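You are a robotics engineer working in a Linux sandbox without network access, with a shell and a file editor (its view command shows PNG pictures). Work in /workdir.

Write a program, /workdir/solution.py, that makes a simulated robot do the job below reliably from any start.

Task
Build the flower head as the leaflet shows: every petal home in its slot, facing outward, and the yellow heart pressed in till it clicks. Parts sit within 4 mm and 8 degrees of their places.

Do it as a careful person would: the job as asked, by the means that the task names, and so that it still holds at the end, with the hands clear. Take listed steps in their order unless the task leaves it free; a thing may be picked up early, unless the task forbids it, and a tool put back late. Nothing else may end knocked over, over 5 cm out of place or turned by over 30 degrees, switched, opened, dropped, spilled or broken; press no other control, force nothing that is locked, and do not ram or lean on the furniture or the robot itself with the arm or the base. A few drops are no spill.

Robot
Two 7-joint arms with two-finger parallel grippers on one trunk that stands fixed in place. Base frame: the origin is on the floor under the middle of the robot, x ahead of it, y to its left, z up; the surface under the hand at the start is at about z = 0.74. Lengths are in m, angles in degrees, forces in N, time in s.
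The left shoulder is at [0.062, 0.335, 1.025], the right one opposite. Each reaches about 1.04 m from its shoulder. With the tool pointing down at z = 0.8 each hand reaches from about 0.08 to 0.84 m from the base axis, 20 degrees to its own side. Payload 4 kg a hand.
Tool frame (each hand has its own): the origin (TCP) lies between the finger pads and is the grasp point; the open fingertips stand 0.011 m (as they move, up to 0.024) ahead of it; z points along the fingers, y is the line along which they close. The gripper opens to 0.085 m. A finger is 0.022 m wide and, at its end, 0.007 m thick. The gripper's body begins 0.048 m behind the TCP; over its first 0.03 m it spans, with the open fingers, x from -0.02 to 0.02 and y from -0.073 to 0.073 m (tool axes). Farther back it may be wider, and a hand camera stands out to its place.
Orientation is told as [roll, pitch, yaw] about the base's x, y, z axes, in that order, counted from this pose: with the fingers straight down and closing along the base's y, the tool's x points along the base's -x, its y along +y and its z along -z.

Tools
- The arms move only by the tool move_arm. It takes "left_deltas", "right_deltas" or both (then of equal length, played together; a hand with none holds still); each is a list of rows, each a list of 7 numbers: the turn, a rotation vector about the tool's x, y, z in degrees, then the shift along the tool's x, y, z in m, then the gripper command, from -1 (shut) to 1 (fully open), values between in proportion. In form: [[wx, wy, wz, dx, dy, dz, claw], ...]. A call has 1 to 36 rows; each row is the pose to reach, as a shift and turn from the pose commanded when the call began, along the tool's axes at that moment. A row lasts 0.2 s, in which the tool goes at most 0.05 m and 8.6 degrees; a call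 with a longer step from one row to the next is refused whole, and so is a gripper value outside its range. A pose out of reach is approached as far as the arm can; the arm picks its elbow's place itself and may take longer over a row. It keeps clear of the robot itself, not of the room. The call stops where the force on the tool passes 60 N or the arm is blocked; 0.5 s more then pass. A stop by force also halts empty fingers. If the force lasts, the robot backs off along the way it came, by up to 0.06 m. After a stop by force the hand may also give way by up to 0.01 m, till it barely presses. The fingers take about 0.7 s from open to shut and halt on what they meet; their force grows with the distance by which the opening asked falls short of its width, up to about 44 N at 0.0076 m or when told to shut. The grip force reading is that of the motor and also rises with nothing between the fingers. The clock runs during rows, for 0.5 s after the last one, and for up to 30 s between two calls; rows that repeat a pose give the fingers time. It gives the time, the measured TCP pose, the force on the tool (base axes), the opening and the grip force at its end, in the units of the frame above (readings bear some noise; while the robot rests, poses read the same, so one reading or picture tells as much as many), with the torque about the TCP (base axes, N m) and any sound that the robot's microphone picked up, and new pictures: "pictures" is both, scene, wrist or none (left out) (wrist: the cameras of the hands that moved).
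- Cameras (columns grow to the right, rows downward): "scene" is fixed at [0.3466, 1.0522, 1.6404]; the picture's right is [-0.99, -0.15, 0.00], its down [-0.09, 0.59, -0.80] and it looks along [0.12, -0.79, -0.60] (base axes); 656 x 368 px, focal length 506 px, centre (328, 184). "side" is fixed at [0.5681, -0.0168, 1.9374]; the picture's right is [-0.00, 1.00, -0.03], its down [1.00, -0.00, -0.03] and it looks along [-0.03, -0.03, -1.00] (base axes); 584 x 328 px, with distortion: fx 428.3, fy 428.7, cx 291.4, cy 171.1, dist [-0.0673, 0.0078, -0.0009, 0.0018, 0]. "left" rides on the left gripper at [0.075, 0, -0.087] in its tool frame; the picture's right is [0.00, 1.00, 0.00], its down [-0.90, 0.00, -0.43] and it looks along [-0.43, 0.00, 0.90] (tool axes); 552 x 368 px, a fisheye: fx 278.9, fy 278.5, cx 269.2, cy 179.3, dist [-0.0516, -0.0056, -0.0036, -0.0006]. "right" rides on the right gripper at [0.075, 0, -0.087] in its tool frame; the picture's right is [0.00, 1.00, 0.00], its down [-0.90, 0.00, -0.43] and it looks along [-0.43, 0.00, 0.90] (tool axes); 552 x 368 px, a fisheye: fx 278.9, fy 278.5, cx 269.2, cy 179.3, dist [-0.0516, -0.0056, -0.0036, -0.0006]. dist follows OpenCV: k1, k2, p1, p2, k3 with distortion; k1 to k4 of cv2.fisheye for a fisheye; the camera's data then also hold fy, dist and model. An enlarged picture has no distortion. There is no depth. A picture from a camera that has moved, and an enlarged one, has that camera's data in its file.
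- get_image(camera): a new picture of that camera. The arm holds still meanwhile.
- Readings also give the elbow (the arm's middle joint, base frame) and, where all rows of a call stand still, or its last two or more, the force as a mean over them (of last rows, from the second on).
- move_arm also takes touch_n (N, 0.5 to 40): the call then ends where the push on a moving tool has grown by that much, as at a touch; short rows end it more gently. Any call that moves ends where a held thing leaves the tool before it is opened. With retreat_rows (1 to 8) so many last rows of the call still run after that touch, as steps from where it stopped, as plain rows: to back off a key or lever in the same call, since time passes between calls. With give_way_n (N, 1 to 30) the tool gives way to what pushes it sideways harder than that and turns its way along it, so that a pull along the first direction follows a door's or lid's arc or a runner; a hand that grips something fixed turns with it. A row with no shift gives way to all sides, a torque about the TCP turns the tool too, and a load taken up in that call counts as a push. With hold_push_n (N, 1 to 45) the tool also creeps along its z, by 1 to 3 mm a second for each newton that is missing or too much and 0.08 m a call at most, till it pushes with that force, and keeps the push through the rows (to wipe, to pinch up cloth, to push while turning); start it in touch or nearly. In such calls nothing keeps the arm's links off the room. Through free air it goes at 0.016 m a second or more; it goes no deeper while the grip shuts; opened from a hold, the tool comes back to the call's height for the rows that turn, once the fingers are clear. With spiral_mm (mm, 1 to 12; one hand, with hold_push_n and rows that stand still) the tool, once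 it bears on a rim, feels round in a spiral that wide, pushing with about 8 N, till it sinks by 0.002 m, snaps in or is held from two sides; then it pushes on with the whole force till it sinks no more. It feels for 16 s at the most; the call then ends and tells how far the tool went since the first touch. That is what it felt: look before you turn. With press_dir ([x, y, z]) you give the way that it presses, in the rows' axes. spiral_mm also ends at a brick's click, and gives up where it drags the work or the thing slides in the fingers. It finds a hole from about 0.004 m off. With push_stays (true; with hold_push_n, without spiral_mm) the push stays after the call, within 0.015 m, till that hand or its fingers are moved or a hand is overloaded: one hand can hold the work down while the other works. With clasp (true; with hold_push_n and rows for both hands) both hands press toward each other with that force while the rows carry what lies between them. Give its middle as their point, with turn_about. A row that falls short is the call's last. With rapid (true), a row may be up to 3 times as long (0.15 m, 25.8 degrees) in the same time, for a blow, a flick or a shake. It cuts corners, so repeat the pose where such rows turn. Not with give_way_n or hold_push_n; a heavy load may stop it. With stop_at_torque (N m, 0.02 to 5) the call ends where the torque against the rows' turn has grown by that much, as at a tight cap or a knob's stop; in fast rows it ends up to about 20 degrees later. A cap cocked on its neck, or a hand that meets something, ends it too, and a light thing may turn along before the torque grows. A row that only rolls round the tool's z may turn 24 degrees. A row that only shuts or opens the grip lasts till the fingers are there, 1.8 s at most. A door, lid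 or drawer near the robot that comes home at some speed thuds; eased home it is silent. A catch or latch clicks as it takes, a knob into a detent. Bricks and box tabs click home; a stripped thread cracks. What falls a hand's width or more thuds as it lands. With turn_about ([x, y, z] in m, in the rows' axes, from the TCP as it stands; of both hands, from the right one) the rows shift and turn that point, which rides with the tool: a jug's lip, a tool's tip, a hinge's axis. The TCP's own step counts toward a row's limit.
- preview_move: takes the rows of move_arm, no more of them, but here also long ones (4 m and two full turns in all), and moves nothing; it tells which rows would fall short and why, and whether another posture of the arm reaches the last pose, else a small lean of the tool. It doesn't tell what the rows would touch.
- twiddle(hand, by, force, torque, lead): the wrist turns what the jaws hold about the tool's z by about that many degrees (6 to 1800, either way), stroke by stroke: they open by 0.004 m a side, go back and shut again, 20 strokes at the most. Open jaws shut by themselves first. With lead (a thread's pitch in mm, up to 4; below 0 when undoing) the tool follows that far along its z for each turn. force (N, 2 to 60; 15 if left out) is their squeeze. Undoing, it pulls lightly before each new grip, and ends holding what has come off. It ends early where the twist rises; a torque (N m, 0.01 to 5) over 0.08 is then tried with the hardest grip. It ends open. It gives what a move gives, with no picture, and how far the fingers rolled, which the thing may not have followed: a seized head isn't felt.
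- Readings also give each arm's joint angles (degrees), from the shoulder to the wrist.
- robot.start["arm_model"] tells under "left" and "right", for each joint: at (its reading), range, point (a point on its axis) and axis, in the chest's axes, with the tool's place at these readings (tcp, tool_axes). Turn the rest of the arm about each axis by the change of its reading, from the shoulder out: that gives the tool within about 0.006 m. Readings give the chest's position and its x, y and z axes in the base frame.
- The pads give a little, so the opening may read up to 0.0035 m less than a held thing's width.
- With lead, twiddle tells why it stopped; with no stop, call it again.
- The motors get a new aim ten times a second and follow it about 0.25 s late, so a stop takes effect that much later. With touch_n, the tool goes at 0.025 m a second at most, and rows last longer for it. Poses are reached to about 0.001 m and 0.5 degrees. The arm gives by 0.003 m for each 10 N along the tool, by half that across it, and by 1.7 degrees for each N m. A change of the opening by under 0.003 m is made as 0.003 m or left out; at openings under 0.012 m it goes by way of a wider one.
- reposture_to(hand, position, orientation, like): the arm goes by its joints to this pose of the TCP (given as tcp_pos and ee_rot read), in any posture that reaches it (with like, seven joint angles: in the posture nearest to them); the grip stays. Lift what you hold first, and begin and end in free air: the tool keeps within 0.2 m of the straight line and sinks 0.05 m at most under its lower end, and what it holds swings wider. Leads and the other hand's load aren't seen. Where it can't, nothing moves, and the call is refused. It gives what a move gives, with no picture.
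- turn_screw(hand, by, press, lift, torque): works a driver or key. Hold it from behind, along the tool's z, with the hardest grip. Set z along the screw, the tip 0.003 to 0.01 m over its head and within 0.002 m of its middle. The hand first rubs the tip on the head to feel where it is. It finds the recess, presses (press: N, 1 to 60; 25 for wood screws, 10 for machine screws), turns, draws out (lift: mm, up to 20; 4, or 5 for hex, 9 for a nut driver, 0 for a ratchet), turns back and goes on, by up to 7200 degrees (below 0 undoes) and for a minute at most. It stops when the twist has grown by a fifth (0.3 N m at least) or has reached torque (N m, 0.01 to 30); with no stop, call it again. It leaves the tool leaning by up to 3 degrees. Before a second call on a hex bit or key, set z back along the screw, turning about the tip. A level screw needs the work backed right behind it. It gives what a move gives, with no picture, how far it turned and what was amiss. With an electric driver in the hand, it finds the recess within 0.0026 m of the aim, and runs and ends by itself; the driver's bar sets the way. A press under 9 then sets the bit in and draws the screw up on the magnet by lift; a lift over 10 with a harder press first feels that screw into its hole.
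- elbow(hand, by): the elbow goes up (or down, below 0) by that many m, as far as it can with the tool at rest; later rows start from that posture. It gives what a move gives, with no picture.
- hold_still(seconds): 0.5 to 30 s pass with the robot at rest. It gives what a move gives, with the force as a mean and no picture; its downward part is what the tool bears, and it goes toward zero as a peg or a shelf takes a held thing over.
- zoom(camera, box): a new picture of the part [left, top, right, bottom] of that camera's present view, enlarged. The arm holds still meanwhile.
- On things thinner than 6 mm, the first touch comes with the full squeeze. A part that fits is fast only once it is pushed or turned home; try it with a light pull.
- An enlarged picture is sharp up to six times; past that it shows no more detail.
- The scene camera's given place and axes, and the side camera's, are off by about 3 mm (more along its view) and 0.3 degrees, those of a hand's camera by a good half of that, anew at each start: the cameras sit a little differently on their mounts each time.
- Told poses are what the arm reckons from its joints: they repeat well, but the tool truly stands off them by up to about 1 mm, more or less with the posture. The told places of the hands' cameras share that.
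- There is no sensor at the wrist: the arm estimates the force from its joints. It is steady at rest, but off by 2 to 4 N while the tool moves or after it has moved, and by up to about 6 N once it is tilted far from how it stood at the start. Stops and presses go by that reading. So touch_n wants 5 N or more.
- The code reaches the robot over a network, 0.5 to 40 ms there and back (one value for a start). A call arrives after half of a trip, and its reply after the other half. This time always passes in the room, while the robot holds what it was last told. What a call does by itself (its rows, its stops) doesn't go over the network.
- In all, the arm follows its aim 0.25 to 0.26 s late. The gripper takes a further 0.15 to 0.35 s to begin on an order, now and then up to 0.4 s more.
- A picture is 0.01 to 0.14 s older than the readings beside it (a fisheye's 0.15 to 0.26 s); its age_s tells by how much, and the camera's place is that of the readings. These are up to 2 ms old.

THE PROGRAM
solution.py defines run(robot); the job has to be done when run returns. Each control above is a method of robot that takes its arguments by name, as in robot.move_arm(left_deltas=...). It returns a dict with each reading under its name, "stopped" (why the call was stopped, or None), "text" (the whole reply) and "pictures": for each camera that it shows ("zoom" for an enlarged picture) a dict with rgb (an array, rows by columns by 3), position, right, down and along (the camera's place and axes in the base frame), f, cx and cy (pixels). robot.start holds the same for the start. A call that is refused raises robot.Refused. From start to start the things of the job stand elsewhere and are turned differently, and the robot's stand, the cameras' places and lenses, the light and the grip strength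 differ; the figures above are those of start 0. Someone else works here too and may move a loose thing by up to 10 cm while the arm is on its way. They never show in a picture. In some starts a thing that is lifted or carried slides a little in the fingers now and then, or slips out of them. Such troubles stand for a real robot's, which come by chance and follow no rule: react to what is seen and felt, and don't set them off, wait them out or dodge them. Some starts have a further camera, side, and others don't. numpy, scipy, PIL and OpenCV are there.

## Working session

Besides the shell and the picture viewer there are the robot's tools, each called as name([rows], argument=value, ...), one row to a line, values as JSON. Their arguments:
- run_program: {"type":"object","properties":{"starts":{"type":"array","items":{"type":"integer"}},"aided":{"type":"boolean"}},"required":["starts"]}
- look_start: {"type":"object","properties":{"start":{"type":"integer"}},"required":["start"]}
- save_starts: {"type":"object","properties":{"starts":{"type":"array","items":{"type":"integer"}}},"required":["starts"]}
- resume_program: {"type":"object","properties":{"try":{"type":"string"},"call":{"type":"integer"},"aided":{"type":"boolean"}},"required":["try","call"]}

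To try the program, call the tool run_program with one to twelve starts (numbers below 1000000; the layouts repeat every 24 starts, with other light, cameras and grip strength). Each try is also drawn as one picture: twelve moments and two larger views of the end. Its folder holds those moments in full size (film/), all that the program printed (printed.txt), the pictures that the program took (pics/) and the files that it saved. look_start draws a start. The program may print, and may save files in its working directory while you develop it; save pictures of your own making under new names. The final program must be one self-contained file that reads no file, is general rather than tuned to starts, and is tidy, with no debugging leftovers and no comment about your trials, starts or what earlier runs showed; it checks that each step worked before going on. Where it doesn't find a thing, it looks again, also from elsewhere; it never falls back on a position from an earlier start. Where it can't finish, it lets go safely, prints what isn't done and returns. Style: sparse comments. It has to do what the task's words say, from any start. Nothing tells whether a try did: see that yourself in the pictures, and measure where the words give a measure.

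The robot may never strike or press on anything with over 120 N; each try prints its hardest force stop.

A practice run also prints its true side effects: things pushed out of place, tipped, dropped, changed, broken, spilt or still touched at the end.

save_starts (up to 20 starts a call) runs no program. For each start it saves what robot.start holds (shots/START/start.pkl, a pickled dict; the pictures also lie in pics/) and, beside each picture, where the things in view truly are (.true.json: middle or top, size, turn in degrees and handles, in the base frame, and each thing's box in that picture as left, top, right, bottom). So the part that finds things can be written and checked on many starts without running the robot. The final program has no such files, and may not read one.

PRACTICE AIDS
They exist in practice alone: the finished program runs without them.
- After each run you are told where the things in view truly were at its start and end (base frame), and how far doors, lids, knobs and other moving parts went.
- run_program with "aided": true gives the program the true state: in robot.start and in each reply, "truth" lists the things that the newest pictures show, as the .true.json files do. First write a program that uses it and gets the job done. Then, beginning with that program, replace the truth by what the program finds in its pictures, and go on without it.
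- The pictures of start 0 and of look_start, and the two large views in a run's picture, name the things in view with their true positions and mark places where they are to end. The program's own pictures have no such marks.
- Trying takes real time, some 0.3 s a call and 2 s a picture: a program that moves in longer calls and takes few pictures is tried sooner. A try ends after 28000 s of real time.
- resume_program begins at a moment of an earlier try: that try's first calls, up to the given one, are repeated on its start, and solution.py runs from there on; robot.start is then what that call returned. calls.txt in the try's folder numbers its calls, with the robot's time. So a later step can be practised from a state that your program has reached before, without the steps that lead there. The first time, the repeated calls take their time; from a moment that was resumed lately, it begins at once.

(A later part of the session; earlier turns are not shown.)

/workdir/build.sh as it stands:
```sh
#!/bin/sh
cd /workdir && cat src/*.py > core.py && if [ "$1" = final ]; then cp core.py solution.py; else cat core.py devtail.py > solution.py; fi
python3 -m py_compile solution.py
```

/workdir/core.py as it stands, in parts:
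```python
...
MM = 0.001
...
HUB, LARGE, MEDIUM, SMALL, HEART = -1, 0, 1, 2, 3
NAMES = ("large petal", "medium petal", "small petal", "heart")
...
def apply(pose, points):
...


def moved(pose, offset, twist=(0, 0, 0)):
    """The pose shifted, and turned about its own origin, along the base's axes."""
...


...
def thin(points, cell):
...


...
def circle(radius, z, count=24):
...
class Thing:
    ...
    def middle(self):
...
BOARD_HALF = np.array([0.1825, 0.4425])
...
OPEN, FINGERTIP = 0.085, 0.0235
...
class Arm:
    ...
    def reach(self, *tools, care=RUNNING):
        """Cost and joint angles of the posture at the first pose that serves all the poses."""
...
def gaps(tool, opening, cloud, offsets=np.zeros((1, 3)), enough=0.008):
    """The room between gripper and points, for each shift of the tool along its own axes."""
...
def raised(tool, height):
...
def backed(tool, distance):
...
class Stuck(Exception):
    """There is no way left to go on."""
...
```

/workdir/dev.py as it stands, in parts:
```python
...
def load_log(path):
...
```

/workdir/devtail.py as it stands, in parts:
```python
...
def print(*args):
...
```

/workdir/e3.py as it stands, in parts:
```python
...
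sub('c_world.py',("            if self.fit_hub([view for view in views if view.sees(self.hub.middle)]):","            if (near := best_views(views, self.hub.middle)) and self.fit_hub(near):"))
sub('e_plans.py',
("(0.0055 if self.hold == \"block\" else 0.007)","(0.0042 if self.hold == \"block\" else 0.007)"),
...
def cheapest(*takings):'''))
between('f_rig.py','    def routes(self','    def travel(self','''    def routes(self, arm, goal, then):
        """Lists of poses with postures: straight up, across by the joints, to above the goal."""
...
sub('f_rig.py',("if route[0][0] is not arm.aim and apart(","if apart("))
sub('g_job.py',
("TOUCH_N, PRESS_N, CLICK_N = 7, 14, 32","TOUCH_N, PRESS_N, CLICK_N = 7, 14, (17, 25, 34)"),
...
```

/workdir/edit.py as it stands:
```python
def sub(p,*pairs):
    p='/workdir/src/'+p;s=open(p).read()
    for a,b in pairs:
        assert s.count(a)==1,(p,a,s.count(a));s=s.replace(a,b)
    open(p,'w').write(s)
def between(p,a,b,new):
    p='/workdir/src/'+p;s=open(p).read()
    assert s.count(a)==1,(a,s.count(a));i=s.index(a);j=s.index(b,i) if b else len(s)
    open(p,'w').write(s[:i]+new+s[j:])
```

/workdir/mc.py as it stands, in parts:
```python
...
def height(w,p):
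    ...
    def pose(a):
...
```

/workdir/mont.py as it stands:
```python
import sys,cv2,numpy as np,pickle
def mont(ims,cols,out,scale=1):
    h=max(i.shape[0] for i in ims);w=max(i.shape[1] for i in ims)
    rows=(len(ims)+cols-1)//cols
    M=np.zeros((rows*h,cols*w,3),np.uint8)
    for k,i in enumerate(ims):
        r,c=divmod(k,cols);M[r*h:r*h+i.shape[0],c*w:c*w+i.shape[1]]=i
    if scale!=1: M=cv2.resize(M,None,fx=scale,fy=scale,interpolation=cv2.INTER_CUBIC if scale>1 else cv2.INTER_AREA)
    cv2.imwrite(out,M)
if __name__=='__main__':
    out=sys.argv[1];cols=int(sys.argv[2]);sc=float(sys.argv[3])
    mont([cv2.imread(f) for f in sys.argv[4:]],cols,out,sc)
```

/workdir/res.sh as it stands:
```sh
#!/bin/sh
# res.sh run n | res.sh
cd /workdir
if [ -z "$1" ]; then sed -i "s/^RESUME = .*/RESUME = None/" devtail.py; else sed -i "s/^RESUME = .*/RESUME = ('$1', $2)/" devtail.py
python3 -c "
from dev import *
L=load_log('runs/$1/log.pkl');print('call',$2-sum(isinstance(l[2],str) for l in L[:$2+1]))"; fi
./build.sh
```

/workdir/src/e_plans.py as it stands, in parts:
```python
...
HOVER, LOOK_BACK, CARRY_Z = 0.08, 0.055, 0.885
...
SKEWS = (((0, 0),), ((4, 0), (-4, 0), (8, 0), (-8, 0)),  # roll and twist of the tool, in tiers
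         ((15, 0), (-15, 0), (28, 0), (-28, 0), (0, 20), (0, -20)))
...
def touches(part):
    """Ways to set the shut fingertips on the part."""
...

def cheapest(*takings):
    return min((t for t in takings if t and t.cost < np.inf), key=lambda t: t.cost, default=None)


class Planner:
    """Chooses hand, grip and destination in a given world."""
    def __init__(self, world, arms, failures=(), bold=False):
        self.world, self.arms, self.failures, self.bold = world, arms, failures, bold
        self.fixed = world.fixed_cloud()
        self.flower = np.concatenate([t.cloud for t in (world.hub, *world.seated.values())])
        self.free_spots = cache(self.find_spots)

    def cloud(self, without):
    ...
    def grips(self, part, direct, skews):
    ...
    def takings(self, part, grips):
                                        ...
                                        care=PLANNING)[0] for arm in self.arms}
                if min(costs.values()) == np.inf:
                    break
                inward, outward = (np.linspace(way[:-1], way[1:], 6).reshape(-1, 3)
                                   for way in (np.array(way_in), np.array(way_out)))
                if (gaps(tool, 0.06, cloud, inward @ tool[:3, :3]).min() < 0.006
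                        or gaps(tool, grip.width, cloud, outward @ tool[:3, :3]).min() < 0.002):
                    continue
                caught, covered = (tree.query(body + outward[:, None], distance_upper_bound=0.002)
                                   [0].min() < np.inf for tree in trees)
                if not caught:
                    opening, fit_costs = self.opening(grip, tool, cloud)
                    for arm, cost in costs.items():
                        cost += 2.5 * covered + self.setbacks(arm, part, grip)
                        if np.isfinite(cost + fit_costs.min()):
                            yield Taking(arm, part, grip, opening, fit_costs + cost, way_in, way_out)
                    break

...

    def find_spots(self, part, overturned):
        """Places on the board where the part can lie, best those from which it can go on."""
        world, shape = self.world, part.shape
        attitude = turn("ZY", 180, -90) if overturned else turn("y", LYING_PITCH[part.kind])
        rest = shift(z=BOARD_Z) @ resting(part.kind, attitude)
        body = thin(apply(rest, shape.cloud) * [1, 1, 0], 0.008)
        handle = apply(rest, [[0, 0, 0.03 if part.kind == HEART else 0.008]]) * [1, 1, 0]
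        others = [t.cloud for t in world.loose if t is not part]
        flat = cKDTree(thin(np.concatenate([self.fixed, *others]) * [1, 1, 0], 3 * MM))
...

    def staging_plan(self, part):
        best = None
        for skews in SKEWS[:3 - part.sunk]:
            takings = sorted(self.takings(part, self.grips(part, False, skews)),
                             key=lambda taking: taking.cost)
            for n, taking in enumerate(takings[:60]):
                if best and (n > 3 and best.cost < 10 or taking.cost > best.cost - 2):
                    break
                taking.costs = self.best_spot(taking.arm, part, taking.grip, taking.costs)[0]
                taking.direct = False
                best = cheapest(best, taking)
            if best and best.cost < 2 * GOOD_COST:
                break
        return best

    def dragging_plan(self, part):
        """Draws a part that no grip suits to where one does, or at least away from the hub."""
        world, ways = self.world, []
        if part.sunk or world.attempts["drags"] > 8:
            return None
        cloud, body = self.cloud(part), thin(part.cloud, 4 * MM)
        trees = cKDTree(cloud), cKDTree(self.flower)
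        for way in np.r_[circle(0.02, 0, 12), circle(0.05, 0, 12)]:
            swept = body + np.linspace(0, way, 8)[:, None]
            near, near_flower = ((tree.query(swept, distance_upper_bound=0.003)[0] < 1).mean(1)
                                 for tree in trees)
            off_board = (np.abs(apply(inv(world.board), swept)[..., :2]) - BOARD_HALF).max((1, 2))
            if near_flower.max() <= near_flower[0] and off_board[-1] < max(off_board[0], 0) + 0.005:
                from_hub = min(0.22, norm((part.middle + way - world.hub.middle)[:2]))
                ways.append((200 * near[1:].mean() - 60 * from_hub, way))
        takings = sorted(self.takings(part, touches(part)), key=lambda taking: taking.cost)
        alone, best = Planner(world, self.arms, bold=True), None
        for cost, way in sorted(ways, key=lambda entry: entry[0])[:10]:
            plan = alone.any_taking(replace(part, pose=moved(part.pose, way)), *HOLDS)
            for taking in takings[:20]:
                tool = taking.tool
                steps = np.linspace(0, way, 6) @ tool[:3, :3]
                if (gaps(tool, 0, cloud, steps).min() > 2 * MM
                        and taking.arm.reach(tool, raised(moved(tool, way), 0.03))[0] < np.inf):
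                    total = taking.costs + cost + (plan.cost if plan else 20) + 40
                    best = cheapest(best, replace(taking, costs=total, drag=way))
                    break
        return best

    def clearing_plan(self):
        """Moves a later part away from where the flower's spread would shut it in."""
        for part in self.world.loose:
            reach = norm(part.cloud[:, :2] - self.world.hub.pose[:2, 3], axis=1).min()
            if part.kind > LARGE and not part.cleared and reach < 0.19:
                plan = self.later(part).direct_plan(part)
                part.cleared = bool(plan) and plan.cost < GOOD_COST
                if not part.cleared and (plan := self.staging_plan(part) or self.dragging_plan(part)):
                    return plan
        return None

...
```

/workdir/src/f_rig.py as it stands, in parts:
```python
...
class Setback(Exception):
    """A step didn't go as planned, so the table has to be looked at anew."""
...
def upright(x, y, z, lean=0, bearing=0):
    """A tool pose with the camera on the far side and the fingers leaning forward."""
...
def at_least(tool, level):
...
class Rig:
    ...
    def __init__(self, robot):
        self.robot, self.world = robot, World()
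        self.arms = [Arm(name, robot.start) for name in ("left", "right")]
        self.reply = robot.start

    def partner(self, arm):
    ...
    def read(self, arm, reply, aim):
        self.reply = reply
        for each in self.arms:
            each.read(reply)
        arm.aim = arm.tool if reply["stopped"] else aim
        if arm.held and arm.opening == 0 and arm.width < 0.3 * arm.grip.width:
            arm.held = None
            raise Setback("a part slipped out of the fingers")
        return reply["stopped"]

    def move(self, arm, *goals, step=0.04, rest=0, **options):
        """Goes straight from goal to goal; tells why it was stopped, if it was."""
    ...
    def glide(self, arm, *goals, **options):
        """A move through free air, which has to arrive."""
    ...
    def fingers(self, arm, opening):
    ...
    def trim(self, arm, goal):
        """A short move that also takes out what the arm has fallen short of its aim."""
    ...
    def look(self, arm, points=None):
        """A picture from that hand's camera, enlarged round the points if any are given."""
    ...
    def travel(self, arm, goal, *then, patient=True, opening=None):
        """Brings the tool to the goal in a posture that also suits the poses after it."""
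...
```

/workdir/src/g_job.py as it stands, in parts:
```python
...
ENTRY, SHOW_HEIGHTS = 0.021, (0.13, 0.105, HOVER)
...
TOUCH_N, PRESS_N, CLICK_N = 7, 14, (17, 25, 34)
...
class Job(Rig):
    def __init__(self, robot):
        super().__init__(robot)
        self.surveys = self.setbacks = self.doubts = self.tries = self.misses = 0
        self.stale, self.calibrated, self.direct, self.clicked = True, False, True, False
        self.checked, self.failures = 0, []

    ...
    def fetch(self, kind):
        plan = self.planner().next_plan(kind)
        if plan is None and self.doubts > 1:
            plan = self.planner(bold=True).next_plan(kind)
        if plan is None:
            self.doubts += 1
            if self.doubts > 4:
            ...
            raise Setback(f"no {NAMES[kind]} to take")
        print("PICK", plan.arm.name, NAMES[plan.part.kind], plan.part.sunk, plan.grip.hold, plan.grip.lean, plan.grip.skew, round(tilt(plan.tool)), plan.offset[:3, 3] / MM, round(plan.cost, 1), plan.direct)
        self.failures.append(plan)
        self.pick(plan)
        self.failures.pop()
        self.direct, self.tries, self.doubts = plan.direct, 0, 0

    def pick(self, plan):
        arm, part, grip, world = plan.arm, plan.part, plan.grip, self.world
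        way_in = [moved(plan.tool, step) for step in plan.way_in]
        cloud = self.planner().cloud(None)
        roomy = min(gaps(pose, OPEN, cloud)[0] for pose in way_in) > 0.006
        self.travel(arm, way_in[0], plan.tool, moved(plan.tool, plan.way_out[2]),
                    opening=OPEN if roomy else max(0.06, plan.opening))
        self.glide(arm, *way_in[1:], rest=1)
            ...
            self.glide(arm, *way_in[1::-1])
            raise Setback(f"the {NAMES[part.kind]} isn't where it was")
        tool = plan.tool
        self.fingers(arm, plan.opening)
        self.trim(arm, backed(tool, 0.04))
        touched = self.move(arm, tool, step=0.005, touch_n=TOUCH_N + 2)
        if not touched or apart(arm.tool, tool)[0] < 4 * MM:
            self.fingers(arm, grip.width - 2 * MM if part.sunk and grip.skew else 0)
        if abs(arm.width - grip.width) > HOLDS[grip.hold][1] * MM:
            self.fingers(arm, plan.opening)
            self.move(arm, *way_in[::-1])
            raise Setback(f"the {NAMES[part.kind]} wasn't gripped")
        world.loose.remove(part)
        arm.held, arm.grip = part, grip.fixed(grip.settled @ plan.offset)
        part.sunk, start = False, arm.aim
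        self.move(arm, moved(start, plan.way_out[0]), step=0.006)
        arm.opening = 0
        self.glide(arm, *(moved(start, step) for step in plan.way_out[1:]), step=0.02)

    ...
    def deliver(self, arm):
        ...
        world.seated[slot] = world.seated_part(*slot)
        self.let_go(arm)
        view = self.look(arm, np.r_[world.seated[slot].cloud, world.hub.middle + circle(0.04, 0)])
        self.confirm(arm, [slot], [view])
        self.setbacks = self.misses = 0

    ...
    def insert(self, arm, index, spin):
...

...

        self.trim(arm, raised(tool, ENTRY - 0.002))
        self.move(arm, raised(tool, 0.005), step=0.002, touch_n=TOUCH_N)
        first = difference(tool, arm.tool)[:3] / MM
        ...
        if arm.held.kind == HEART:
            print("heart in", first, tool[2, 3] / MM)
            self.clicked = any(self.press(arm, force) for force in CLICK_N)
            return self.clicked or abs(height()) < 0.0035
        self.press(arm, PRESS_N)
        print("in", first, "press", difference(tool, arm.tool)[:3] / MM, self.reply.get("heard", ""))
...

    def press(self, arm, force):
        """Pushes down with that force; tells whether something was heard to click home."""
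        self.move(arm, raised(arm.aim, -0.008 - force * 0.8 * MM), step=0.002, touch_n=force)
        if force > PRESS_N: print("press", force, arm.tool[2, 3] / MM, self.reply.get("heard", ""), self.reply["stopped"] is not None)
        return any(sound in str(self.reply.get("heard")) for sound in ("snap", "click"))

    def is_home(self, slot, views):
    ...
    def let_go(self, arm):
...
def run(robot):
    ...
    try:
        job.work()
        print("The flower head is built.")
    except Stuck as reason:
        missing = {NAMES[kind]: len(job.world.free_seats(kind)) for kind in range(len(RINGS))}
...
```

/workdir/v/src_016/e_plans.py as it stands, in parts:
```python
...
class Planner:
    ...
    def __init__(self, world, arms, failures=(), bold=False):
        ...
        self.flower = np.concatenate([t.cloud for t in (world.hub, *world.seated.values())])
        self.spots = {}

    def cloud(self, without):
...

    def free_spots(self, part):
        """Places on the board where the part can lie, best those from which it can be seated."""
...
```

```bash
cd /workdir; python3 - <<'E'
from edit import *
f='e_plans.py'
old=open('/workdir/v/src_016/e_plans.py').read()
i=old.index('    def free_spots(self, part):');j=old.index('    def staging_plan(')
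between(f,'    def find_spots(self, part, overturned):','    def staging_plan(',old[i:j])
sub(f,('''        self.free_spots = cache(self.find_spots)
''','''        self.spots = {}
'''))
between(f,'    def dragging_plan(self, part):','    def clearing_plan(','''    def drags(self, part, cloud):
        """Shifts that are open to a lying part, each with a cost that is low if it can be taken."""
        world, body, ways = self.world, thin(part.cloud, 4 * MM), []
        trees = cKDTree(cloud), cKDTree(self.flower)
        handy = world.hub.middle[:2] + [[0, 0.27], [0, -0.27]]
        for way in np.r_[circle(0.02, 0, 12), circle(0.05, 0, 12)]:
            swept = body + np.linspace(0, way, 8)[:, None]
            rubs, pushes = (contacts(tree, swept) for tree in trees)
            off_board = (np.abs(apply(inv(world.board), swept)[..., :2]) - BOARD_HALF).max((1, 2))
            if pushes.max() <= pushes[0] and off_board[-1] < max(off_board[0], 0) + 0.005:
                distance = norm((part.middle + way)[:2] - handy, axis=1).min()
                ways.append((200 * rubs[1:].mean() + 100 * distance, way))
        alone = Planner(world, self.arms, bold=True)
        for cost, way in sorted(ways, key=lambda entry: entry[0])[:10]:
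            there = replace(part, pose=moved(part.pose, way))
            taking = cheapest(*alone.takings(there, alone.grips(there, False, SKEWS[0])))
            yield cost + (taking.cost if taking else 20), way

    def dragging_plan(self, part):
        """Draws a part that no grip suits to a better place, with the fingertips set on it."""
        if part.sunk or self.world.attempts["drags"] > 8:
            return None
        cloud, plans = self.cloud(part), []
        takings = sorted(self.takings(part, touches(part)), key=lambda taking: taking.cost)
        for (cost, way), taking in product(self.drags(part, cloud), takings[:12]):
            tool = taking.tool
            if (gaps(tool, 0, cloud, np.linspace(0, way, 6) @ tool[:3, :3]).min() > 2 * MM
                    and taking.arm.reach(tool, raised(moved(tool, way), 0.03))[0] < np.inf):
                plans.append(replace(taking, costs=taking.costs + cost, direct=False, drag=way))
        return cheapest(*plans)

''')
sub(f,('''                caught, covered = (tree.query(body + outward[:, None], distance_upper_bound=0.002)
                                   [0].min() < np.inf for tree in trees)
                if not caught:
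''','''                caught, covered = (contacts(tree, body + outward[:, None]).max() for tree in trees)
                if caught <= 1.5 * contacts(trees[0], body):
'''),('cost += 2.5 * covered +','cost += 2.5 * (covered > 0) +'),
('''def cheapest(''','''def contacts(tree, points):
    """The share of the points that touch the tree's."""
    return np.isfinite(tree.query(points, distance_upper_bound=0.0025)[0]).mean(-1)


def cheapest('''))

sub('g_job.py',('''        self.failures.append(plan)
        self.pick(plan)
        self.failures.pop()
        self.direct, self.tries, self.doubts = plan.direct, 0, 0

    def pick(self, plan):
        arm, part, grip, world = plan.arm, plan.part, plan.grip, self.world
''','''        self.failures.append(plan)
        way_in = self.approach(plan)
        if plan.drag is not None:
            return self.drag(plan)
        self.pick(plan, way_in)
        self.failures.pop()
        self.direct, self.tries, self.doubts = plan.direct, 0, 0

    def approach(self, plan):
        """Brings the hand close to the part and measures its pose anew from there."""
        arm, part, grip, world = plan.arm, plan.part, plan.grip, self.world
'''),('''            raise Setback(f"the {NAMES[part.kind]} isn't where it was")
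        tool = plan.tool
''','''            raise Setback(f"the {NAMES[part.kind]} isn't where it was")
        return way_in

    def drag(self, plan):
        arm, tool = plan.arm, plan.tool
        self.world.attempts["drags"] += 1
        self.stale = True
        self.fingers(arm, 0)
        self.trim(arm, backed(tool, 0.015))
        self.move(arm, backed(tool, -0.008), step=0.001, touch_n=5)
        self.move(arm, moved(arm.aim, plan.drag), step=0.004, touch_n=TOUCH_N + 3)
        away = backed(arm.aim, LOOK_BACK)
        self.glide(arm, away, at_least(away, CARRY_Z), step=0.02)

    def pick(self, plan, way_in):
        arm, part, grip, tool = plan.arm, plan.part, plan.grip, plan.tool
'''),('''        world.loose.remove(part)
        arm.held''','''        self.world.loose.remove(part)
        arm.held'''))
sub('g_job.py',('''            print("heart in", first, tool[2, 3] / MM)
            self.clicked = any(self.press(arm, force) for force in CLICK_N)
            return self.clicked or abs(height()) < 0.0035
''','''            print("heart in", first, tool[2, 3] / MM)
            self.press_till_click(arm)
            return True
'''),('''        self.trim(arm, raised(tool, ENTRY - 0.002))
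''','''        self.clicked = False
        self.trim(arm, raised(tool, ENTRY - 0.002))
'''),('''        """Pushes down with that force; tells whether something was heard to click home."""
''',''),('''        return any(sound in str(self.reply.get("heard")) for sound in ("snap", "click"))
''','''
    def press_till_click(self, arm):
        for force in CLICK_N:
            if not self.clicked:
                self.press(arm, force)

    def press_from_above(self, arm):
        """Pushes on the heart's top with shut fingers."""
        x, y, z = self.world.seated[HEART, 0].cloud.T
        tool = upright(x.mean(), y.mean(), z.max() + FINGERTIP + 0.012)
        self.travel(arm, raised(tool, 0.03), tool)
        self.fingers(arm, 0)
        self.move(arm, raised(tool, -0.015), step=0.003, touch_n=TOUCH_N)
        self.press_till_click(arm)
        self.glide(arm, raised(tool, 0.05), step=0.02)
'''),('''        self.let_go(arm)
        view = self.look(arm, np.r_[world.seated''','''        self.let_go(arm)
        if kind == HEART and not self.clicked:
            self.press_from_above(arm)
        view = self.look(arm, np.r_[world.seated'''),
('self.stale, self.calibrated, self.direct, self.clicked = True, False, True, False','self.stale, self.calibrated, self.direct = True, False, True'),
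('''        print("The flower head is built.")
''','''        print("The flower head is built." if job.clicked else
              "All parts are in, but the heart wasn't heard to click.")
'''))
sub('f_rig.py',('''        self.reply = robot.start
''','''        self.reply, self.clicked = robot.start, False
'''),('''        self.reply = reply
''','''        self.reply = reply
        self.clicked |= any(sound in str(reply.get("heard")) for sound in ("snap", "click"))
'''))
E
python3 -c "import dev"; (timeout 560 python3 mc.py 2 "[63,66,76,84,107,131,134]+list(range(150,200))" > v/mc2.txt 2>&1 &) ; timeout 560 python3 mc.py 2 "[0,1,2,3,15,18,23,38]+list(range(40,60))" b > v/mc2b.txt 2>&1; sleep 2; cat v/mc2b.txt; wc -l v/mc2.txt; grep -E "STUCK|Error|drag" v/mc2.txt
```

```text
k2b n0 w10 [428.  85. 756.] [  33.   -1. -125.] hub 244 <drag[25. 43.  0.] tilt10:54> <drag[43. 25.  0.] tilt10:51> <drag[43. 25.  0.] tilt10:42> <drag[25. 43.  0.] tilt10:39> <drag[25. 43.  0.] tilt30:33> 60s
k2b n1 w5 [ 300. -267.  752.] [135.   0. -90.] hub 370 <drag[43. 25.  0.] tilt10:23> [blade0s0:15] 0s0:4 17s
k2b n2 w1 [316. 159. 752.] [-63.   0. -90.] hub 208 pre <drag[50.  0.  0.] tilt10:25> pre <drag[ 0. 50.  0.] tilt10:25> pre <drag[ -0. -50.   0.] tilt10:25> pre <drag[ 0. 50.  0.] tilt10:25> [blade-30s0:15] 0s0:4 47s
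k2b n3 w1 [296. -12. 752.] [-50.   0. -90.] hub 211 pre <drag[ 25. -43.   0.] tilt10:29> pre [blade0s0:15] 0s0:4 17s
k2b n15 w7 [374. -64. 753.] [ -27.    0. -123.] hub 265 <drag[ -0. -50.   0.] tilt10:51> <drag[ 25. -43.   0.] tilt10:49> <drag[ 43. -25.   0.] tilt10:45> <drag[ 43. -25.   0.] tilt10:38> <drag[ 43. -25.   0.] tilt30:34> 53s
k2b n18 w2 [335. -82. 752.] [-119.    0.  -90.] hub 128 pre <drag[ -0. -50.   0.] tilt10:16> pre [blade-30s0:17] 10s0:4 18s
k2b n23 w9 [351. 189. 752.] [110.   0. -90.] hub 87 pre [blade-15s0:16] 0s0:4 8s
k2b n38 w3 [ 595. -424.  762.] [  72.    0. -123.] hub 472 <drag[-43.  25.   0.] tilt10:22> [block-180s0:15] 10s0:4 30s
k2b n40 w6 [297.  -5. 743.] [-67.   0. -90.] hub 215 pre [blade-45s0:19] 10s0:4 9s
k2b n41 w8 [381. 155. 743.] [-118.   -0.  -90.] hub 233 [blade0s0:15] 10s0:4 10s
k2b n42 w9 [ 512. -305.  752.] [-10.   0. -90.] hub 446 [blade0s0:15] 0s0:4 7s
k2b n43 w4 [589.  57. 752.] [148.   0. -90.] hub 186 pre [blade-30s0:18] 10s0:4 9s
k2b n44 w9 [ 412. -251.  771.] [-146.  -12. -127.] hub 369 [tang-150s28:22] 10s0:4 11s
k2b n45 w9 [269. -90. 750.] [107. -30. -90.] hub 339 [blade30s0:15] 10s0:4 8s
k2b n46 w0 [472.  -1. 752.] [-100.    0.  -90.] hub 132 pre [blade0s0:16] 10s0:4 8s
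k2b n47 w3 [379.  81. 743.] [-125.    0.  -90.] hub 224 [blade0s0:16] 10s0:5 10s
k2b n48 w11 [ 498. -348.  753.] [173.  -0. -85.] hub 432 <drag[ 0. 50.  0.] tilt10:24> [blade-45s0:19] 0s0:4 13s
k2b n49 w4 [ 585. -526.  743.] [-155.    0.  -90.] hub 472 [blade45s0:18] 10s0:5 8s
k2b n50 w2 [309.  12. 752.] [-113.    0.  -90.] hub 80 pre <drag[-25.  43.   0.] tilt30:38> pre <drag[25. 43.  0.] tilt10:30> pre <drag[ 0. 50.  0.] tilt10:26> pre <drag[-20.   0.   0.] tilt10:27> [blade15s0:16] 10s0:4 38s
k2b n51 w6 [338. 262. 752.] [116.   0. -90.] hub 172 pre [blade-15s0:15] 0s0:4 9s
k2b n52 w3 [ 587. -309.  771.] [-138.  -17. -124.] hub 274 [tang165s4:19] 10s0:4 19s
k2b n53 w0 [ 413. -555.  743.] [-35.  -0. -90.] hub 518 [blade-15s0:16] 0s0:4 6s
k2b n54 w7 [457.   4. 752.] [-131.    0.  -90.] hub 97 pre [blade30s0:16] 0s0:4 8s
k2b n55 w4 [628.  38. 752.] [ 29.   0. -90.] hub 143 pre <drag[43. 25.  0.] tilt10:29> pre [blade-30s0:16] 10s0:4 14s
k2b n56 w10 [562. 155. 752.] [-61.   0. -90.] hub 169 pre [blade30s0:17] 0s0:4 6s
k2b n57 w7 [454.  93. 752.] [ -3.   0. -90.] hub 186 pre [blade0s0:15] 0s0:4 9s
k2b n58 w5 [ 343. -322.  770.] [ 108.    1. -131.] hub 427 [tang-165s28:21] 10s0:4 16s
k2b n59 w8 [ 528. -253.  752.] [-108.    2.  -90.] hub 205 pre <drag[-25. -43.   0.] tilt10:7> <drag[-25. -43.   0.] tilt10:10> [blade-15s0:17] 10s0:4 25s
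57 v/mc2.txt
k2 n76 w0 [544.  95. 757.] [-54.   0.  62.] hub 103 pre <drag[-43.  25.   0.] tilt10:18> pre [block75s0:5] 0s0:3 19s
k2 n131 w4 [ 637. -251.  760.] [135.   1.  48.] hub 205 pre <drag[-43. -25.   0.] tilt10:19> 20s8:6 13s
k2 n174 w9 [ 491. -192.  757.] [-170.   -0.   62.] hub 349 <drag[ 17. -10.   0.] tilt10:13> 10s0:4 11s
k2 n180 w4 [ 642. -290.  757.] [-176.   -1.   62.] hub 263 <drag[-10.  17.   0.] tilt10:16> 0s0:4 10s
```

```bash
cd /workdir; grep -n -E "found|PICK" runs/016_start5/printed.txt | head -4 | cut -c1-260; cp devtail.py v/devtail_plain.py; cat >> devtail.py <<'E'


_drags = []
def _forced(self, kind):
    parts = [t for t in self.world.loose if not t.sunk]
    parts.sort(key=lambda t: (t.kind != 2, t.middle[1]))
    if len(_drags) >= 5:
        raise Stuck("test over")
    plan = self.dragging_plan(parts[(0, 1, 2, -1, -2)[len(_drags)]])
    _drags.append(plan)
    print("DRAG", plan.part.kind, plan.part.middle * 1000, Rotation.from_matrix(plan.part.pose[:3, :3]).as_euler("ZXY", degrees=True), plan.drag * 1000)
    return plan
Planner.next_plan = _forced
E
n=$(grep -m1 found runs/016_start5/printed.txt | sed 's/\[\([0-9]*\)\].*/\1/'); ./res.sh 016_start5 $n
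```

```text
1:[60] found Counter({0: 7, 1: 6, 2: 5, 3: 1}) [(3, [331.0, 157.0, 770.0]), (0, [696.0, 395.0, 754.0]), (2, [375.0, -219.0, 771.0]), (2, [329.0, -93.0, 756.0]), (2, [408.0, -503.0, 752.0]), (2, [438.0, -202.0, 809.0])]
2:[60] PICK right heart False head 75 0 6 [ 0.  0. -3.] 2.6 False
4:[90] PICK left large petal False block 30 0 1 [-4.5  0.   0. ] 2.5 True
8:[116] PICK left large petal True block -10 0 11 [6.  0.  1.5] 2.6 True
call 60
```

resume_program(try="016_start5", call=60)

```text
start 5: the program ran to its end; ended at 809 s after 257 calls; force stops 0; side effects: none; picture: runs/018_start5/film.png
truly, at the start (base frame, m): flower hub middle [0.482, 0.039, 0.792], turned -17.0 degrees; large flower petal middle [0.389, 0.379, 0.774], turned -91.0 degrees; large flower petal middle [0.502, 0.377, 0.774], turned -91.0 degrees; large flower petal middle [0.69, 0.406, 0.744], turned -61.0 degrees; large flower petal middle [0.387, 0.285, 0.774], turned -91.0 degrees; large flower petal middle [0.5, 0.283, 0.774], turned -91.0 degrees; large flower petal middle [0.613, 0.282, 0.774], turned -91.0 degrees; large flower petal middle [0.612, 0.188, 0.774], turned -91.0 degrees; medium flower petal middle [0.517, -0.214, 0.783], turned -91.0 degrees; medium flower petal middle [0.516, -0.303, 0.783], turned -91.0 degrees; medium flower petal middle [0.515, -0.392, 0.783], turned -91.0 degrees; medium flower petal middle [0.617, -0.216, 0.783], turned -91.0 degrees; medium flower petal middle [0.616, -0.305, 0.783], turned -91.0 degrees; medium flower petal middle [0.615, -0.394, 0.783], turned -91.0 degrees; small flower petal middle [0.347, -0.093, 0.749], turned -177.0 degrees; small flower petal middle [0.409, -0.485, 0.747],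 turned -95.0 degrees
truly, at the end (base frame, m): flower hub middle [0.482, 0.039, 0.792], turned -17.0 degrees; large flower petal middle [0.389, 0.379, 0.774], turned -91.0 degrees; large flower petal middle [0.502, 0.377, 0.774], turned -91.0 degrees; large flower petal middle [0.688, 0.407, 0.744], turned -59.0 degrees; large flower petal middle [0.387, 0.285, 0.774], turned -91.0 degrees; large flower petal middle [0.5, 0.283, 0.774], turned -91.0 degrees; large flower petal middle [0.613, 0.282, 0.774], turned -91.0 degrees; large flower petal middle [0.612, 0.188, 0.774], turned -91.0 degrees; medium flower petal middle [0.517, -0.214, 0.783], turned -91.0 degrees; medium flower petal middle [0.516, -0.303, 0.783], turned -91.0 degrees; medium flower petal middle [0.515, -0.392, 0.783], turned -91.0 degrees; medium flower petal middle [0.617, -0.216, 0.783], turned -91.0 degrees; medium flower petal middle [0.616, -0.305, 0.783], turned -91.0 degrees; medium flower petal middle [0.615, -0.394, 0.783], turned -91.0 degrees; small flower petal middle [0.367, -0.097, 0.751], turned -177.0 degrees; small flower petal middle [0.413, -0.458, 0.747], turned -93.0 degrees
[0] DRAG 2 [ 408.3 -502.7  751.9] [-94.5   0.4  67.7] [25.  43.3  0. ]
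[0] PICK right small petal False tip 0 0 10 [0. 0. 0.] 26.9 False
[51] found Counter({0: 7, 1: 6, 2: 5, 3: 1}) [(3, [332.0, 157.0, 770.0]), (0, [696.0, 395.0, 754.0]), (2, [375.0, -218.0, 771.0]), (2, [329.0, -93.0, 756.0]), (2, [413.0, -476.0, 752.0]), (2, [439.0, -202.0, 809.0])]
[51] DRAG 2 [ 375.3 -218.4  770.6] [56.1  7.  52. ] [ 25.  -43.3   0. ]
[51] PICK right small petal False tip 0 0 10 [0. 0. 0.] 15.0 False
[102] found Counter({0: 7, 1: 6, 2: 4, 3: 1}) [(3, [332.0, 157.0, 770.0]), (0, [696.0, 395.0, 754.0]), (2, [329.0, -92.0, 756.0]), (2, [413.0, -476.0, 753.0]), (2, [387.0, -231.0, 761.0])]
[102] DRAG 2 [328.8 -92.4 756.2] [-176.8    0.6   65.3] [ 43.3 -25.    0. ]
[102] PICK right small petal False tip 0 0 10 [0. 0. 0.] 20.2 False
[153] found Counter({0: 7, 1: 6, 2: 5, 3: 1}) [(3, [331.0, 157.0, 771.0]), (0, [696.0, 395.0, 754.0]), (2, [348.0, -97.0, 759.0]), (2, [387.0, -231.0, 761.0]), (2, [413.0, -476.0, 752.0]), (2, [439.0, -202.0, 809.0])]
[153] DRAG 0 [696.3 395.3 753.9] [-61.5  -1.   31. ] [-25.  -43.3   0. ]
[153] PICK left large petal False tip 0 0 10 [0. 0. 0.] 25.0 False
[204] found Counter({0: 7, 1: 6, 2: 5, 3: 1}) [(3, [331.0, 157.0, 771.0]), (0, [695.0, 396.0, 754.0]), (2, [348.0, -96.0, 760.0]), (2, [386.0, -231.0, 762.0]), (2, [413.0, -476.0, 752.0]), (2, [439.0, -202.0, 809.0])]
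[204] DRAG 3 [331.3 157.  770.9] [-27.4   0.   80.6] [25.  43.3  0. ]
[204] PICK left heart False tip 0 0 10 [0. 0. 0.] 16.8 False
[255] found Counter({0: 7, 1: 6, 2: 4, 3: 1}) [(3, [332.0, 158.0, 770.0]), (0, [696.0, 396.0, 754.0]), (2, [349.0, -97.0, 759.0]), (2, [413.0, -476.0, 752.0]), (2, [387.0, -231.0, 761.0])]
[255] Not finished: test over. Seats still empty: {'large petal': 7, 'medium petal': 6, 'small petal': 5, 'heart': 1}.
cpu 145 calls 257 refused 0
```

```bash
cd /workdir; python3 showlog.py 018_start5 1 215 | grep -B1 -A3 "touch_n': 5" | cut -c1-230; python3 - <<'E'
from dev import *
L=load_log('runs/018_start5/log.pkl')
print([n for n,l in enumerate(L) if l[0]=='zoom'])
E
```

```text
6 move r 4r [ 0.6 -0.1 39.8] g0  [ 413.1 -497.8  793.6] [-0.2, 9.7, 45.1] F [0.6, -0.3, -0.3] w 0.0   
7 move r 23r [-0.  0. 23.] g0 {'touch_n': 5} [ 412.  -500.   778.5] [-0.3, 9.5, 45.1] F [0.8, 0.3, 2.5] w 0.0 stopped in row 20 (right hand): the force on the tool changed by as much as was asked; the ["stopped in row 20 (right ha
8 move r 13r [-47.7  12.8  -8. ] g0 {'touch_n': 10} [ 436.2 -456.3  777.7] [-0.4, 9.7, 45.0] F [-0.1, -0.3, -1.0] w 0.0   
9 move r 6r [   8.6   -0.3 -106.5] g0  [ 442.5 -449.4  884.3] [-0.4, 9.6, 45.0] F [0.4, 0.4, -1.7] w 0.0   
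10 move r 2r [  7.4  -0.2 -44.4] g0  [ 442.3 -449.6  929.8] [-0.4, 9.6, 45.0] F [1.1, 0.4, -1.7] w 0.0   
--
57 move r 5r [ 0.5  0.8 40.2] g0  [ 382.7 -219.5  809.9] [-0.6, -10.0, 179.8] F [-0.4, -0.2, 0.5] w 0.0   
58 move r 24r [ 0.  0. 23.] g0 {'touch_n': 5} [ 380.2 -218.5  789.7] [-0.6, -9.8, 179.8] F [0.5, -0.8, 4.4] w 0.0   
59 move r 13r [24.5 43.3 -4.6] g0 {'touch_n': 10} [ 403.6 -262.5  786.9] [-0.6, -9.9, 179.8] F [0.1, -1.1, -0.7] w 0.0   
60 move r 6r [ -7.4  -0.3 -97.3] g0  [ 412.7 -263.1  885. ] [-0.6, -9.8, 179.8] F [0.7, 0.1, -1.2] w 0.0   
61 move r 2r [ -7.8  -0.4 -44.3] g0  [ 413.  -263.2  929.9] [-0.6, -9.8, 179.8] F [-0.5, -0.5, -0.7] w 0.0   
--
108 move r 5r [-0.4  0.4 40.6] g0  [334.7 -98.2 798.6] [-0.4, 10.3, -44.8] F [0.3, 0.2, -0.2] w 0.0   
109 move r 24r [ 0.  0. 23.] g0 {'touch_n': 5} [332.6 -95.7 781.4] [-0.4, 10.3, -44.8] F [-1.2, 0.2, 1.1] w 0.0 stopped in row 22 (right hand): the force on the tool changed by as much as was asked; the ["stopped in row 22 (right 
110 move r 13r [-47.6  12.7  -8.7] g0 {'touch_n': 10} [ 375.7 -120.6  781.4] [-0.4, 10.3, -44.8] F [-1.1, -0.3, 0.0] w 0.0   
111 move r 6r [   8.8   -0.3 -103.7] g0  [ 382.8 -127.8  884.7] [-0.3, 10.2, -44.8] F [-1.6, -0.4, -1.5] w 0.0   
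112 move r 2r [  8.   -0.3 -44.3] g0  [ 382.5 -128.   930.3] [-0.3, 10.2, -44.8] F [-1.0, -0.6, -1.2] w 0.0   
--
159 move l 4r [ 0.6  0.4 39.1] g0  [690.6 399.7 797.9] [-0.7, 10.3, 134.9] F [-0.5, -1.9, 1.8] w 0.0   
160 move l 23r [ 0.  0. 23.] g0 {'touch_n': 5} [693.6 398.5 782.1] [-0.7, 10.3, 134.9] F [-0.6, 0.6, 2.4] w 0.0 stopped in row 20 (left hand): the force on the tool changed by as much as was asked; the  ["stopped in row 20 (left h
161 move l 13r [12.8 48.3  1.7] g0 {'touch_n': 10} [668.4 354.6 782.2] [-0.7, 10.3, 134.9] F [1.0, 0.0, -0.4] w 0.0   
162 move l 6r [   8.7   -0.6 -103. ] g0  [661.  361.5 885. ] [-0.7, 10.3, 134.9] F [-0.5, -0.2, 0.7] w 0.0   
163 repo r   [ 249.7 -559.6 1080. ] [0.0, 0.3, 140.2] F [-0.3, -0.3, -0.6] w 0.0853   
--
210 move l 5r [ 0.6  0.2 40.9] g0  [341.5 157.1 832.1] [0.0, 10.1, -0.3] F [-0.8, 0.6, 0.8] w 0.0   
211 move l 23r [ 0. -0. 23.] g0 {'touch_n': 5} [339.3 157.4 818.4] [-0.1, 10.0, -0.4] F [-0.7, -0.3, 0.6] w 0.0 stopped in row 19 (left hand): the force on the tool changed by as much as was asked; the  ["stopped in row 19 (left h
212 move l 13r [-24.3  43.5  -4.4] g0 {'touch_n': 10} [363.8 200.8 818.7] [-0.1, 10.1, -0.3] F [-0.9, -1.2, -1.1] w 0.0   
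213 move l 4r [  2.2  -0.  -67.2] g0  [373.4 200.7 885.1] [-0.1, 9.9, -0.4] F [-0.8, -1.6, -0.8] w 0.0   
214 repo r   [ 249.7 -560.1 1080.3] [-0.2, 0.1, 140.1] F [-0.8, -0.1, -1.0] w 0.0853   
[4, 55, 106, 157, 208]
```

```bash
cd /workdir; python3 - <<'E'
from edit import *
sub('g_job.py',('''        self.move(arm, moved(arm.aim, plan.drag), step=0.004, touch_n=TOUCH_N + 3)
        away = backed(arm.aim, LOOK_BACK)
''','''        self.move(arm, arm.aim, arm.aim, moved(arm.aim, plan.drag), step=0.003, hold_push_n=6)
        arm.aim = arm.tool
        away = backed(arm.aim, LOOK_BACK)
'''))
E
./res.sh 016_start5 60
```

```text
call 60
```

resume_program(try="016_start5", call=60)

```text
start 5: the program ran to its end; ended at 803 s after 257 calls; force stops 0; side effects: none; picture: runs/019_start5/film.png
truly, at the start (base frame, m): flower hub middle [0.482, 0.039, 0.792], turned -17.0 degrees; large flower petal middle [0.389, 0.379, 0.774], turned -91.0 degrees; large flower petal middle [0.502, 0.377, 0.774], turned -91.0 degrees; large flower petal middle [0.69, 0.406, 0.744], turned -61.0 degrees; large flower petal middle [0.387, 0.285, 0.774], turned -91.0 degrees; large flower petal middle [0.5, 0.283, 0.774], turned -91.0 degrees; large flower petal middle [0.613, 0.282, 0.774], turned -91.0 degrees; large flower petal middle [0.612, 0.188, 0.774], turned -91.0 degrees; medium flower petal middle [0.517, -0.214, 0.783], turned -91.0 degrees; medium flower petal middle [0.516, -0.303, 0.783], turned -91.0 degrees; medium flower petal middle [0.515, -0.392, 0.783], turned -91.0 degrees; medium flower petal middle [0.617, -0.216, 0.783], turned -91.0 degrees; medium flower petal middle [0.616, -0.305, 0.783], turned -91.0 degrees; medium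 flower petal middle [0.615, -0.394, 0.783], turned -91.0 degrees; small flower petal middle [0.347, -0.093, 0.749], turned -177.0 degrees; small flower petal middle [0.409, -0.485, 0.747], turned -95.0 degrees
truly, at the end (base frame, m): flower hub middle [0.482, 0.039, 0.792], turned -17.0 degrees; large flower petal middle [0.389, 0.379, 0.774], turned -91.0 degrees; large flower petal middle [0.502, 0.377, 0.774], turned -91.0 degrees; large flower petal middle [0.688, 0.405, 0.744], turned -58.0 degrees; large flower petal middle [0.387, 0.285, 0.774], turned -91.0 degrees; large flower petal middle [0.5, 0.283, 0.774], turned -91.0 degrees; large flower petal middle [0.613, 0.282, 0.774], turned -91.0 degrees; large flower petal middle [0.612, 0.188, 0.774], turned -91.0 degrees; medium flower petal middle [0.518, -0.214, 0.783], turned -91.0 degrees; medium flower petal middle [0.516, -0.303, 0.783], turned -91.0 degrees; medium flower petal middle [0.515, -0.392, 0.783], turned -91.0 degrees; medium flower petal middle [0.617, -0.216, 0.783], turned -91.0 degrees; medium flower petal middle [0.616, -0.305, 0.783], turned -91.0 degrees; medium flower petal middle [0.615, -0.394, 0.783], turned -91.0 degrees; small flower petal middle [0.347, -0.093, 0.749], turned -177.0 degrees; small flower petal middle [0.423, -0.449, 0.747], turned -94.0 degrees
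[0] DRAG 2 [ 408.3 -502.7  751.9] [-94.5   0.4  67.7] [25.  43.3  0. ]
[0] PICK right small petal False tip 0 0 10 [0. 0. 0.] 26.9 False
[51] found Counter({0: 7, 1: 6, 2: 5, 3: 1}) [(3, [332.0, 157.0, 770.0]), (0, [696.0, 395.0, 754.0]), (2, [375.0, -218.0, 770.0]), (2, [329.0, -92.0, 756.0]), (2, [423.0, -467.0, 752.0]), (2, [439.0, -202.0, 809.0])]
[51] DRAG 2 [ 375.4 -218.4  770.5] [56.   6.9 51.8] [ 17.3 -10.    0. ]
[51] PICK right small petal False tip 0 0 10 [0. 0. 0.] 15.5 False
[102] found Counter({0: 7, 1: 6, 2: 5, 3: 1}) [(3, [332.0, 157.0, 770.0]), (0, [696.0, 396.0, 754.0]), (2, [329.0, -92.0, 756.0]), (2, [423.0, -467.0, 752.0]), (2, [388.0, -225.0, 762.0]), (2, [439.0, -202.0, 809.0])]
[102] DRAG 2 [ 438.6 -201.6  809.4] [-10.6  -0.3   3.6] [ 25.  -43.3   0. ]
[102] PICK right small petal False tip 0 0 10 [0. 0. 0.] 5.0 False
[153] found Counter({0: 7, 1: 6, 2: 5, 3: 1}) [(3, [331.0, 157.0, 770.0]), (0, [696.0, 395.0, 754.0]), (2, [465.0, -203.0, 765.0]), (2, [329.0, -92.0, 756.0]), (2, [423.0, -467.0, 752.0]), (2, [387.0, -226.0, 763.0])]
[153] DRAG 0 [696.4 395.4 753.9] [-61.6  -1.   31. ] [-25.  -43.3   0. ]
[153] PICK left large petal False tip 0 0 10 [0. 0. 0.] 24.9 False
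[204] found Counter({0: 7, 1: 6, 2: 5, 3: 1}) [(3, [331.0, 157.0, 771.0]), (0, [696.0, 395.0, 754.0]), (2, [329.0, -92.0, 757.0]), (2, [465.0, -203.0, 765.0]), (2, [423.0, -467.0, 752.0]), (2, [387.0, -225.0, 763.0])]
[204] DRAG 3 [331.2 157.  771.3] [-27.5   0.   80.3] [25.  43.3  0. ]
[204] PICK left heart False tip 0 0 10 [0. 0. 0.] 16.8 False
[255] found Counter({0: 7, 1: 6, 2: 5, 3: 1}) [(3, [339.0, 172.0, 770.0]), (0, [696.0, 395.0, 754.0]), (2, [465.0, -203.0, 764.0]), (2, [329.0, -93.0, 756.0]), (2, [423.0, -467.0, 752.0]), (2, [388.0, -226.0, 762.0])]
[255] Not finished: test over. Seats still empty: {'large petal': 7, 'medium petal': 6, 'small petal': 5, 'heart': 1}.
cpu 136 calls 257 refused 0
```

```bash
cd /workdir; python3 showlog.py 019_start5 1 215 | grep -A2 "touch_n': 5" | cut -c1-230
```

```text
7 move r 23r [ 0.  0. 23.] g0 {'touch_n': 5} [ 412.7 -499.6  778.5] [-0.5, 9.6, 45.0] F [0.3, -0.5, 0.8] w 0.0 stopped in row 21 (right hand): the force on the tool changed by as much as was asked; the ["stopped in row 21 (right h
8 move r 19r [-47.6  12.9  -8.2] g0 {'hold_push_n': 6} [ 435.8 -459.1  778.1] [-0.4, 10.0, 44.7] F [-1.5, -4.6, 7.2] w 0.0   
9 move r 6r [   9.2   -0.4 -106.9] g0  [ 442.1 -449.9  882.2] [-0.2, 9.7, 44.9] F [0.3, -0.8, -1.5] w 0.0   
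--
58 move r 23r [ 0.  0. 23.] g0 {'touch_n': 5} [ 379.6 -218.3  789.9] [-0.4, -10.1, -179.9] F [1.1, -1.0, 0.4] w 0.0 stopped in row 23 (right hand): the force on the tool changed by as much as was asked; the ["stopped in row 23 (ri
59 move r 9r [17.  10.  -3.1] g0 {'hold_push_n': 6} [ 394.3 -228.2  784.9] [-0.5, -10.3, -179.8] F [-2.0, 1.5, 6.9] w 0.0   
60 move r 6r [  -8.2   -0.4 -100.2] g0  [ 404.4 -228.3  883.8] [-0.4, -10.0, -179.9] F [-0.9, 0.2, -1.2] w 0.0   
--
109 move r 24r [ 0. -0. 23.] g0 {'touch_n': 5} [ 443.4 -205.9  841.8] [-0.1, -10.4, 134.9] F [-0.4, -0.2, -0.1] w 0.0   
110 move r 19r [47.5 12.9 -8.8] g0 {'hold_push_n': 6} [ 461.4 -240.7  795.3] [-0.5, -10.3, 135.2] F [-3.2, 1.2, 5.9] w 0.0   
111 move r 5r [ -6.4  -0.3 -90. ] g0  [ 468.8 -249.4  882.8] [-0.2, -10.3, 134.9] F [-0.6, -0.2, -1.3] w 0.0   
--
160 move l 23r [ 0. -0. 23.] g0 {'touch_n': 5} [693.3 397.4 782.1] [-0.2, 9.9, 135.1] F [0.3, 0.1, 1.4] w 0.0 stopped in row 21 (left hand): the force on the tool changed by as much as was asked; the  ["stopped in row 21 (left han
161 move l 19r [12.7 48.3  2. ] g0 {'hold_push_n': 6} [668.9 353.5 775.1] [-0.2, 9.9, 135.1] F [1.4, 0.3, 0.8] w 0.0   
162 move l 6r [   9.6   -0.2 -109.9] g0  [662.  360.1 885.4] [-0.2, 9.9, 135.1] F [-0.3, -0.4, -0.1] w 0.0   
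--
211 move l 23r [-0.  0. 23.] g0 {'touch_n': 5} [339.  156.5 818.5] [0.1, 10.0, -0.1] F [0.6, -0.3, 1.7] w 0.0 stopped in row 18 (left hand): the force on the tool changed by as much as was asked; the  ["stopped in row 18 (left han
212 move l 19r [-24.5  43.4  -4.3] g0 {'hold_push_n': 6} [361.4 199.3 802. ] [0.1, 10.0, -0.1] F [-1.0, 0.5, 1.0] w 0.0   
213 move l 5r [  5.    0.  -83.4] g0  [370.8 199.8 885.5] [0.1, 9.9, -0.1] F [0.0, -1.5, 1.3] w 0.0   
```

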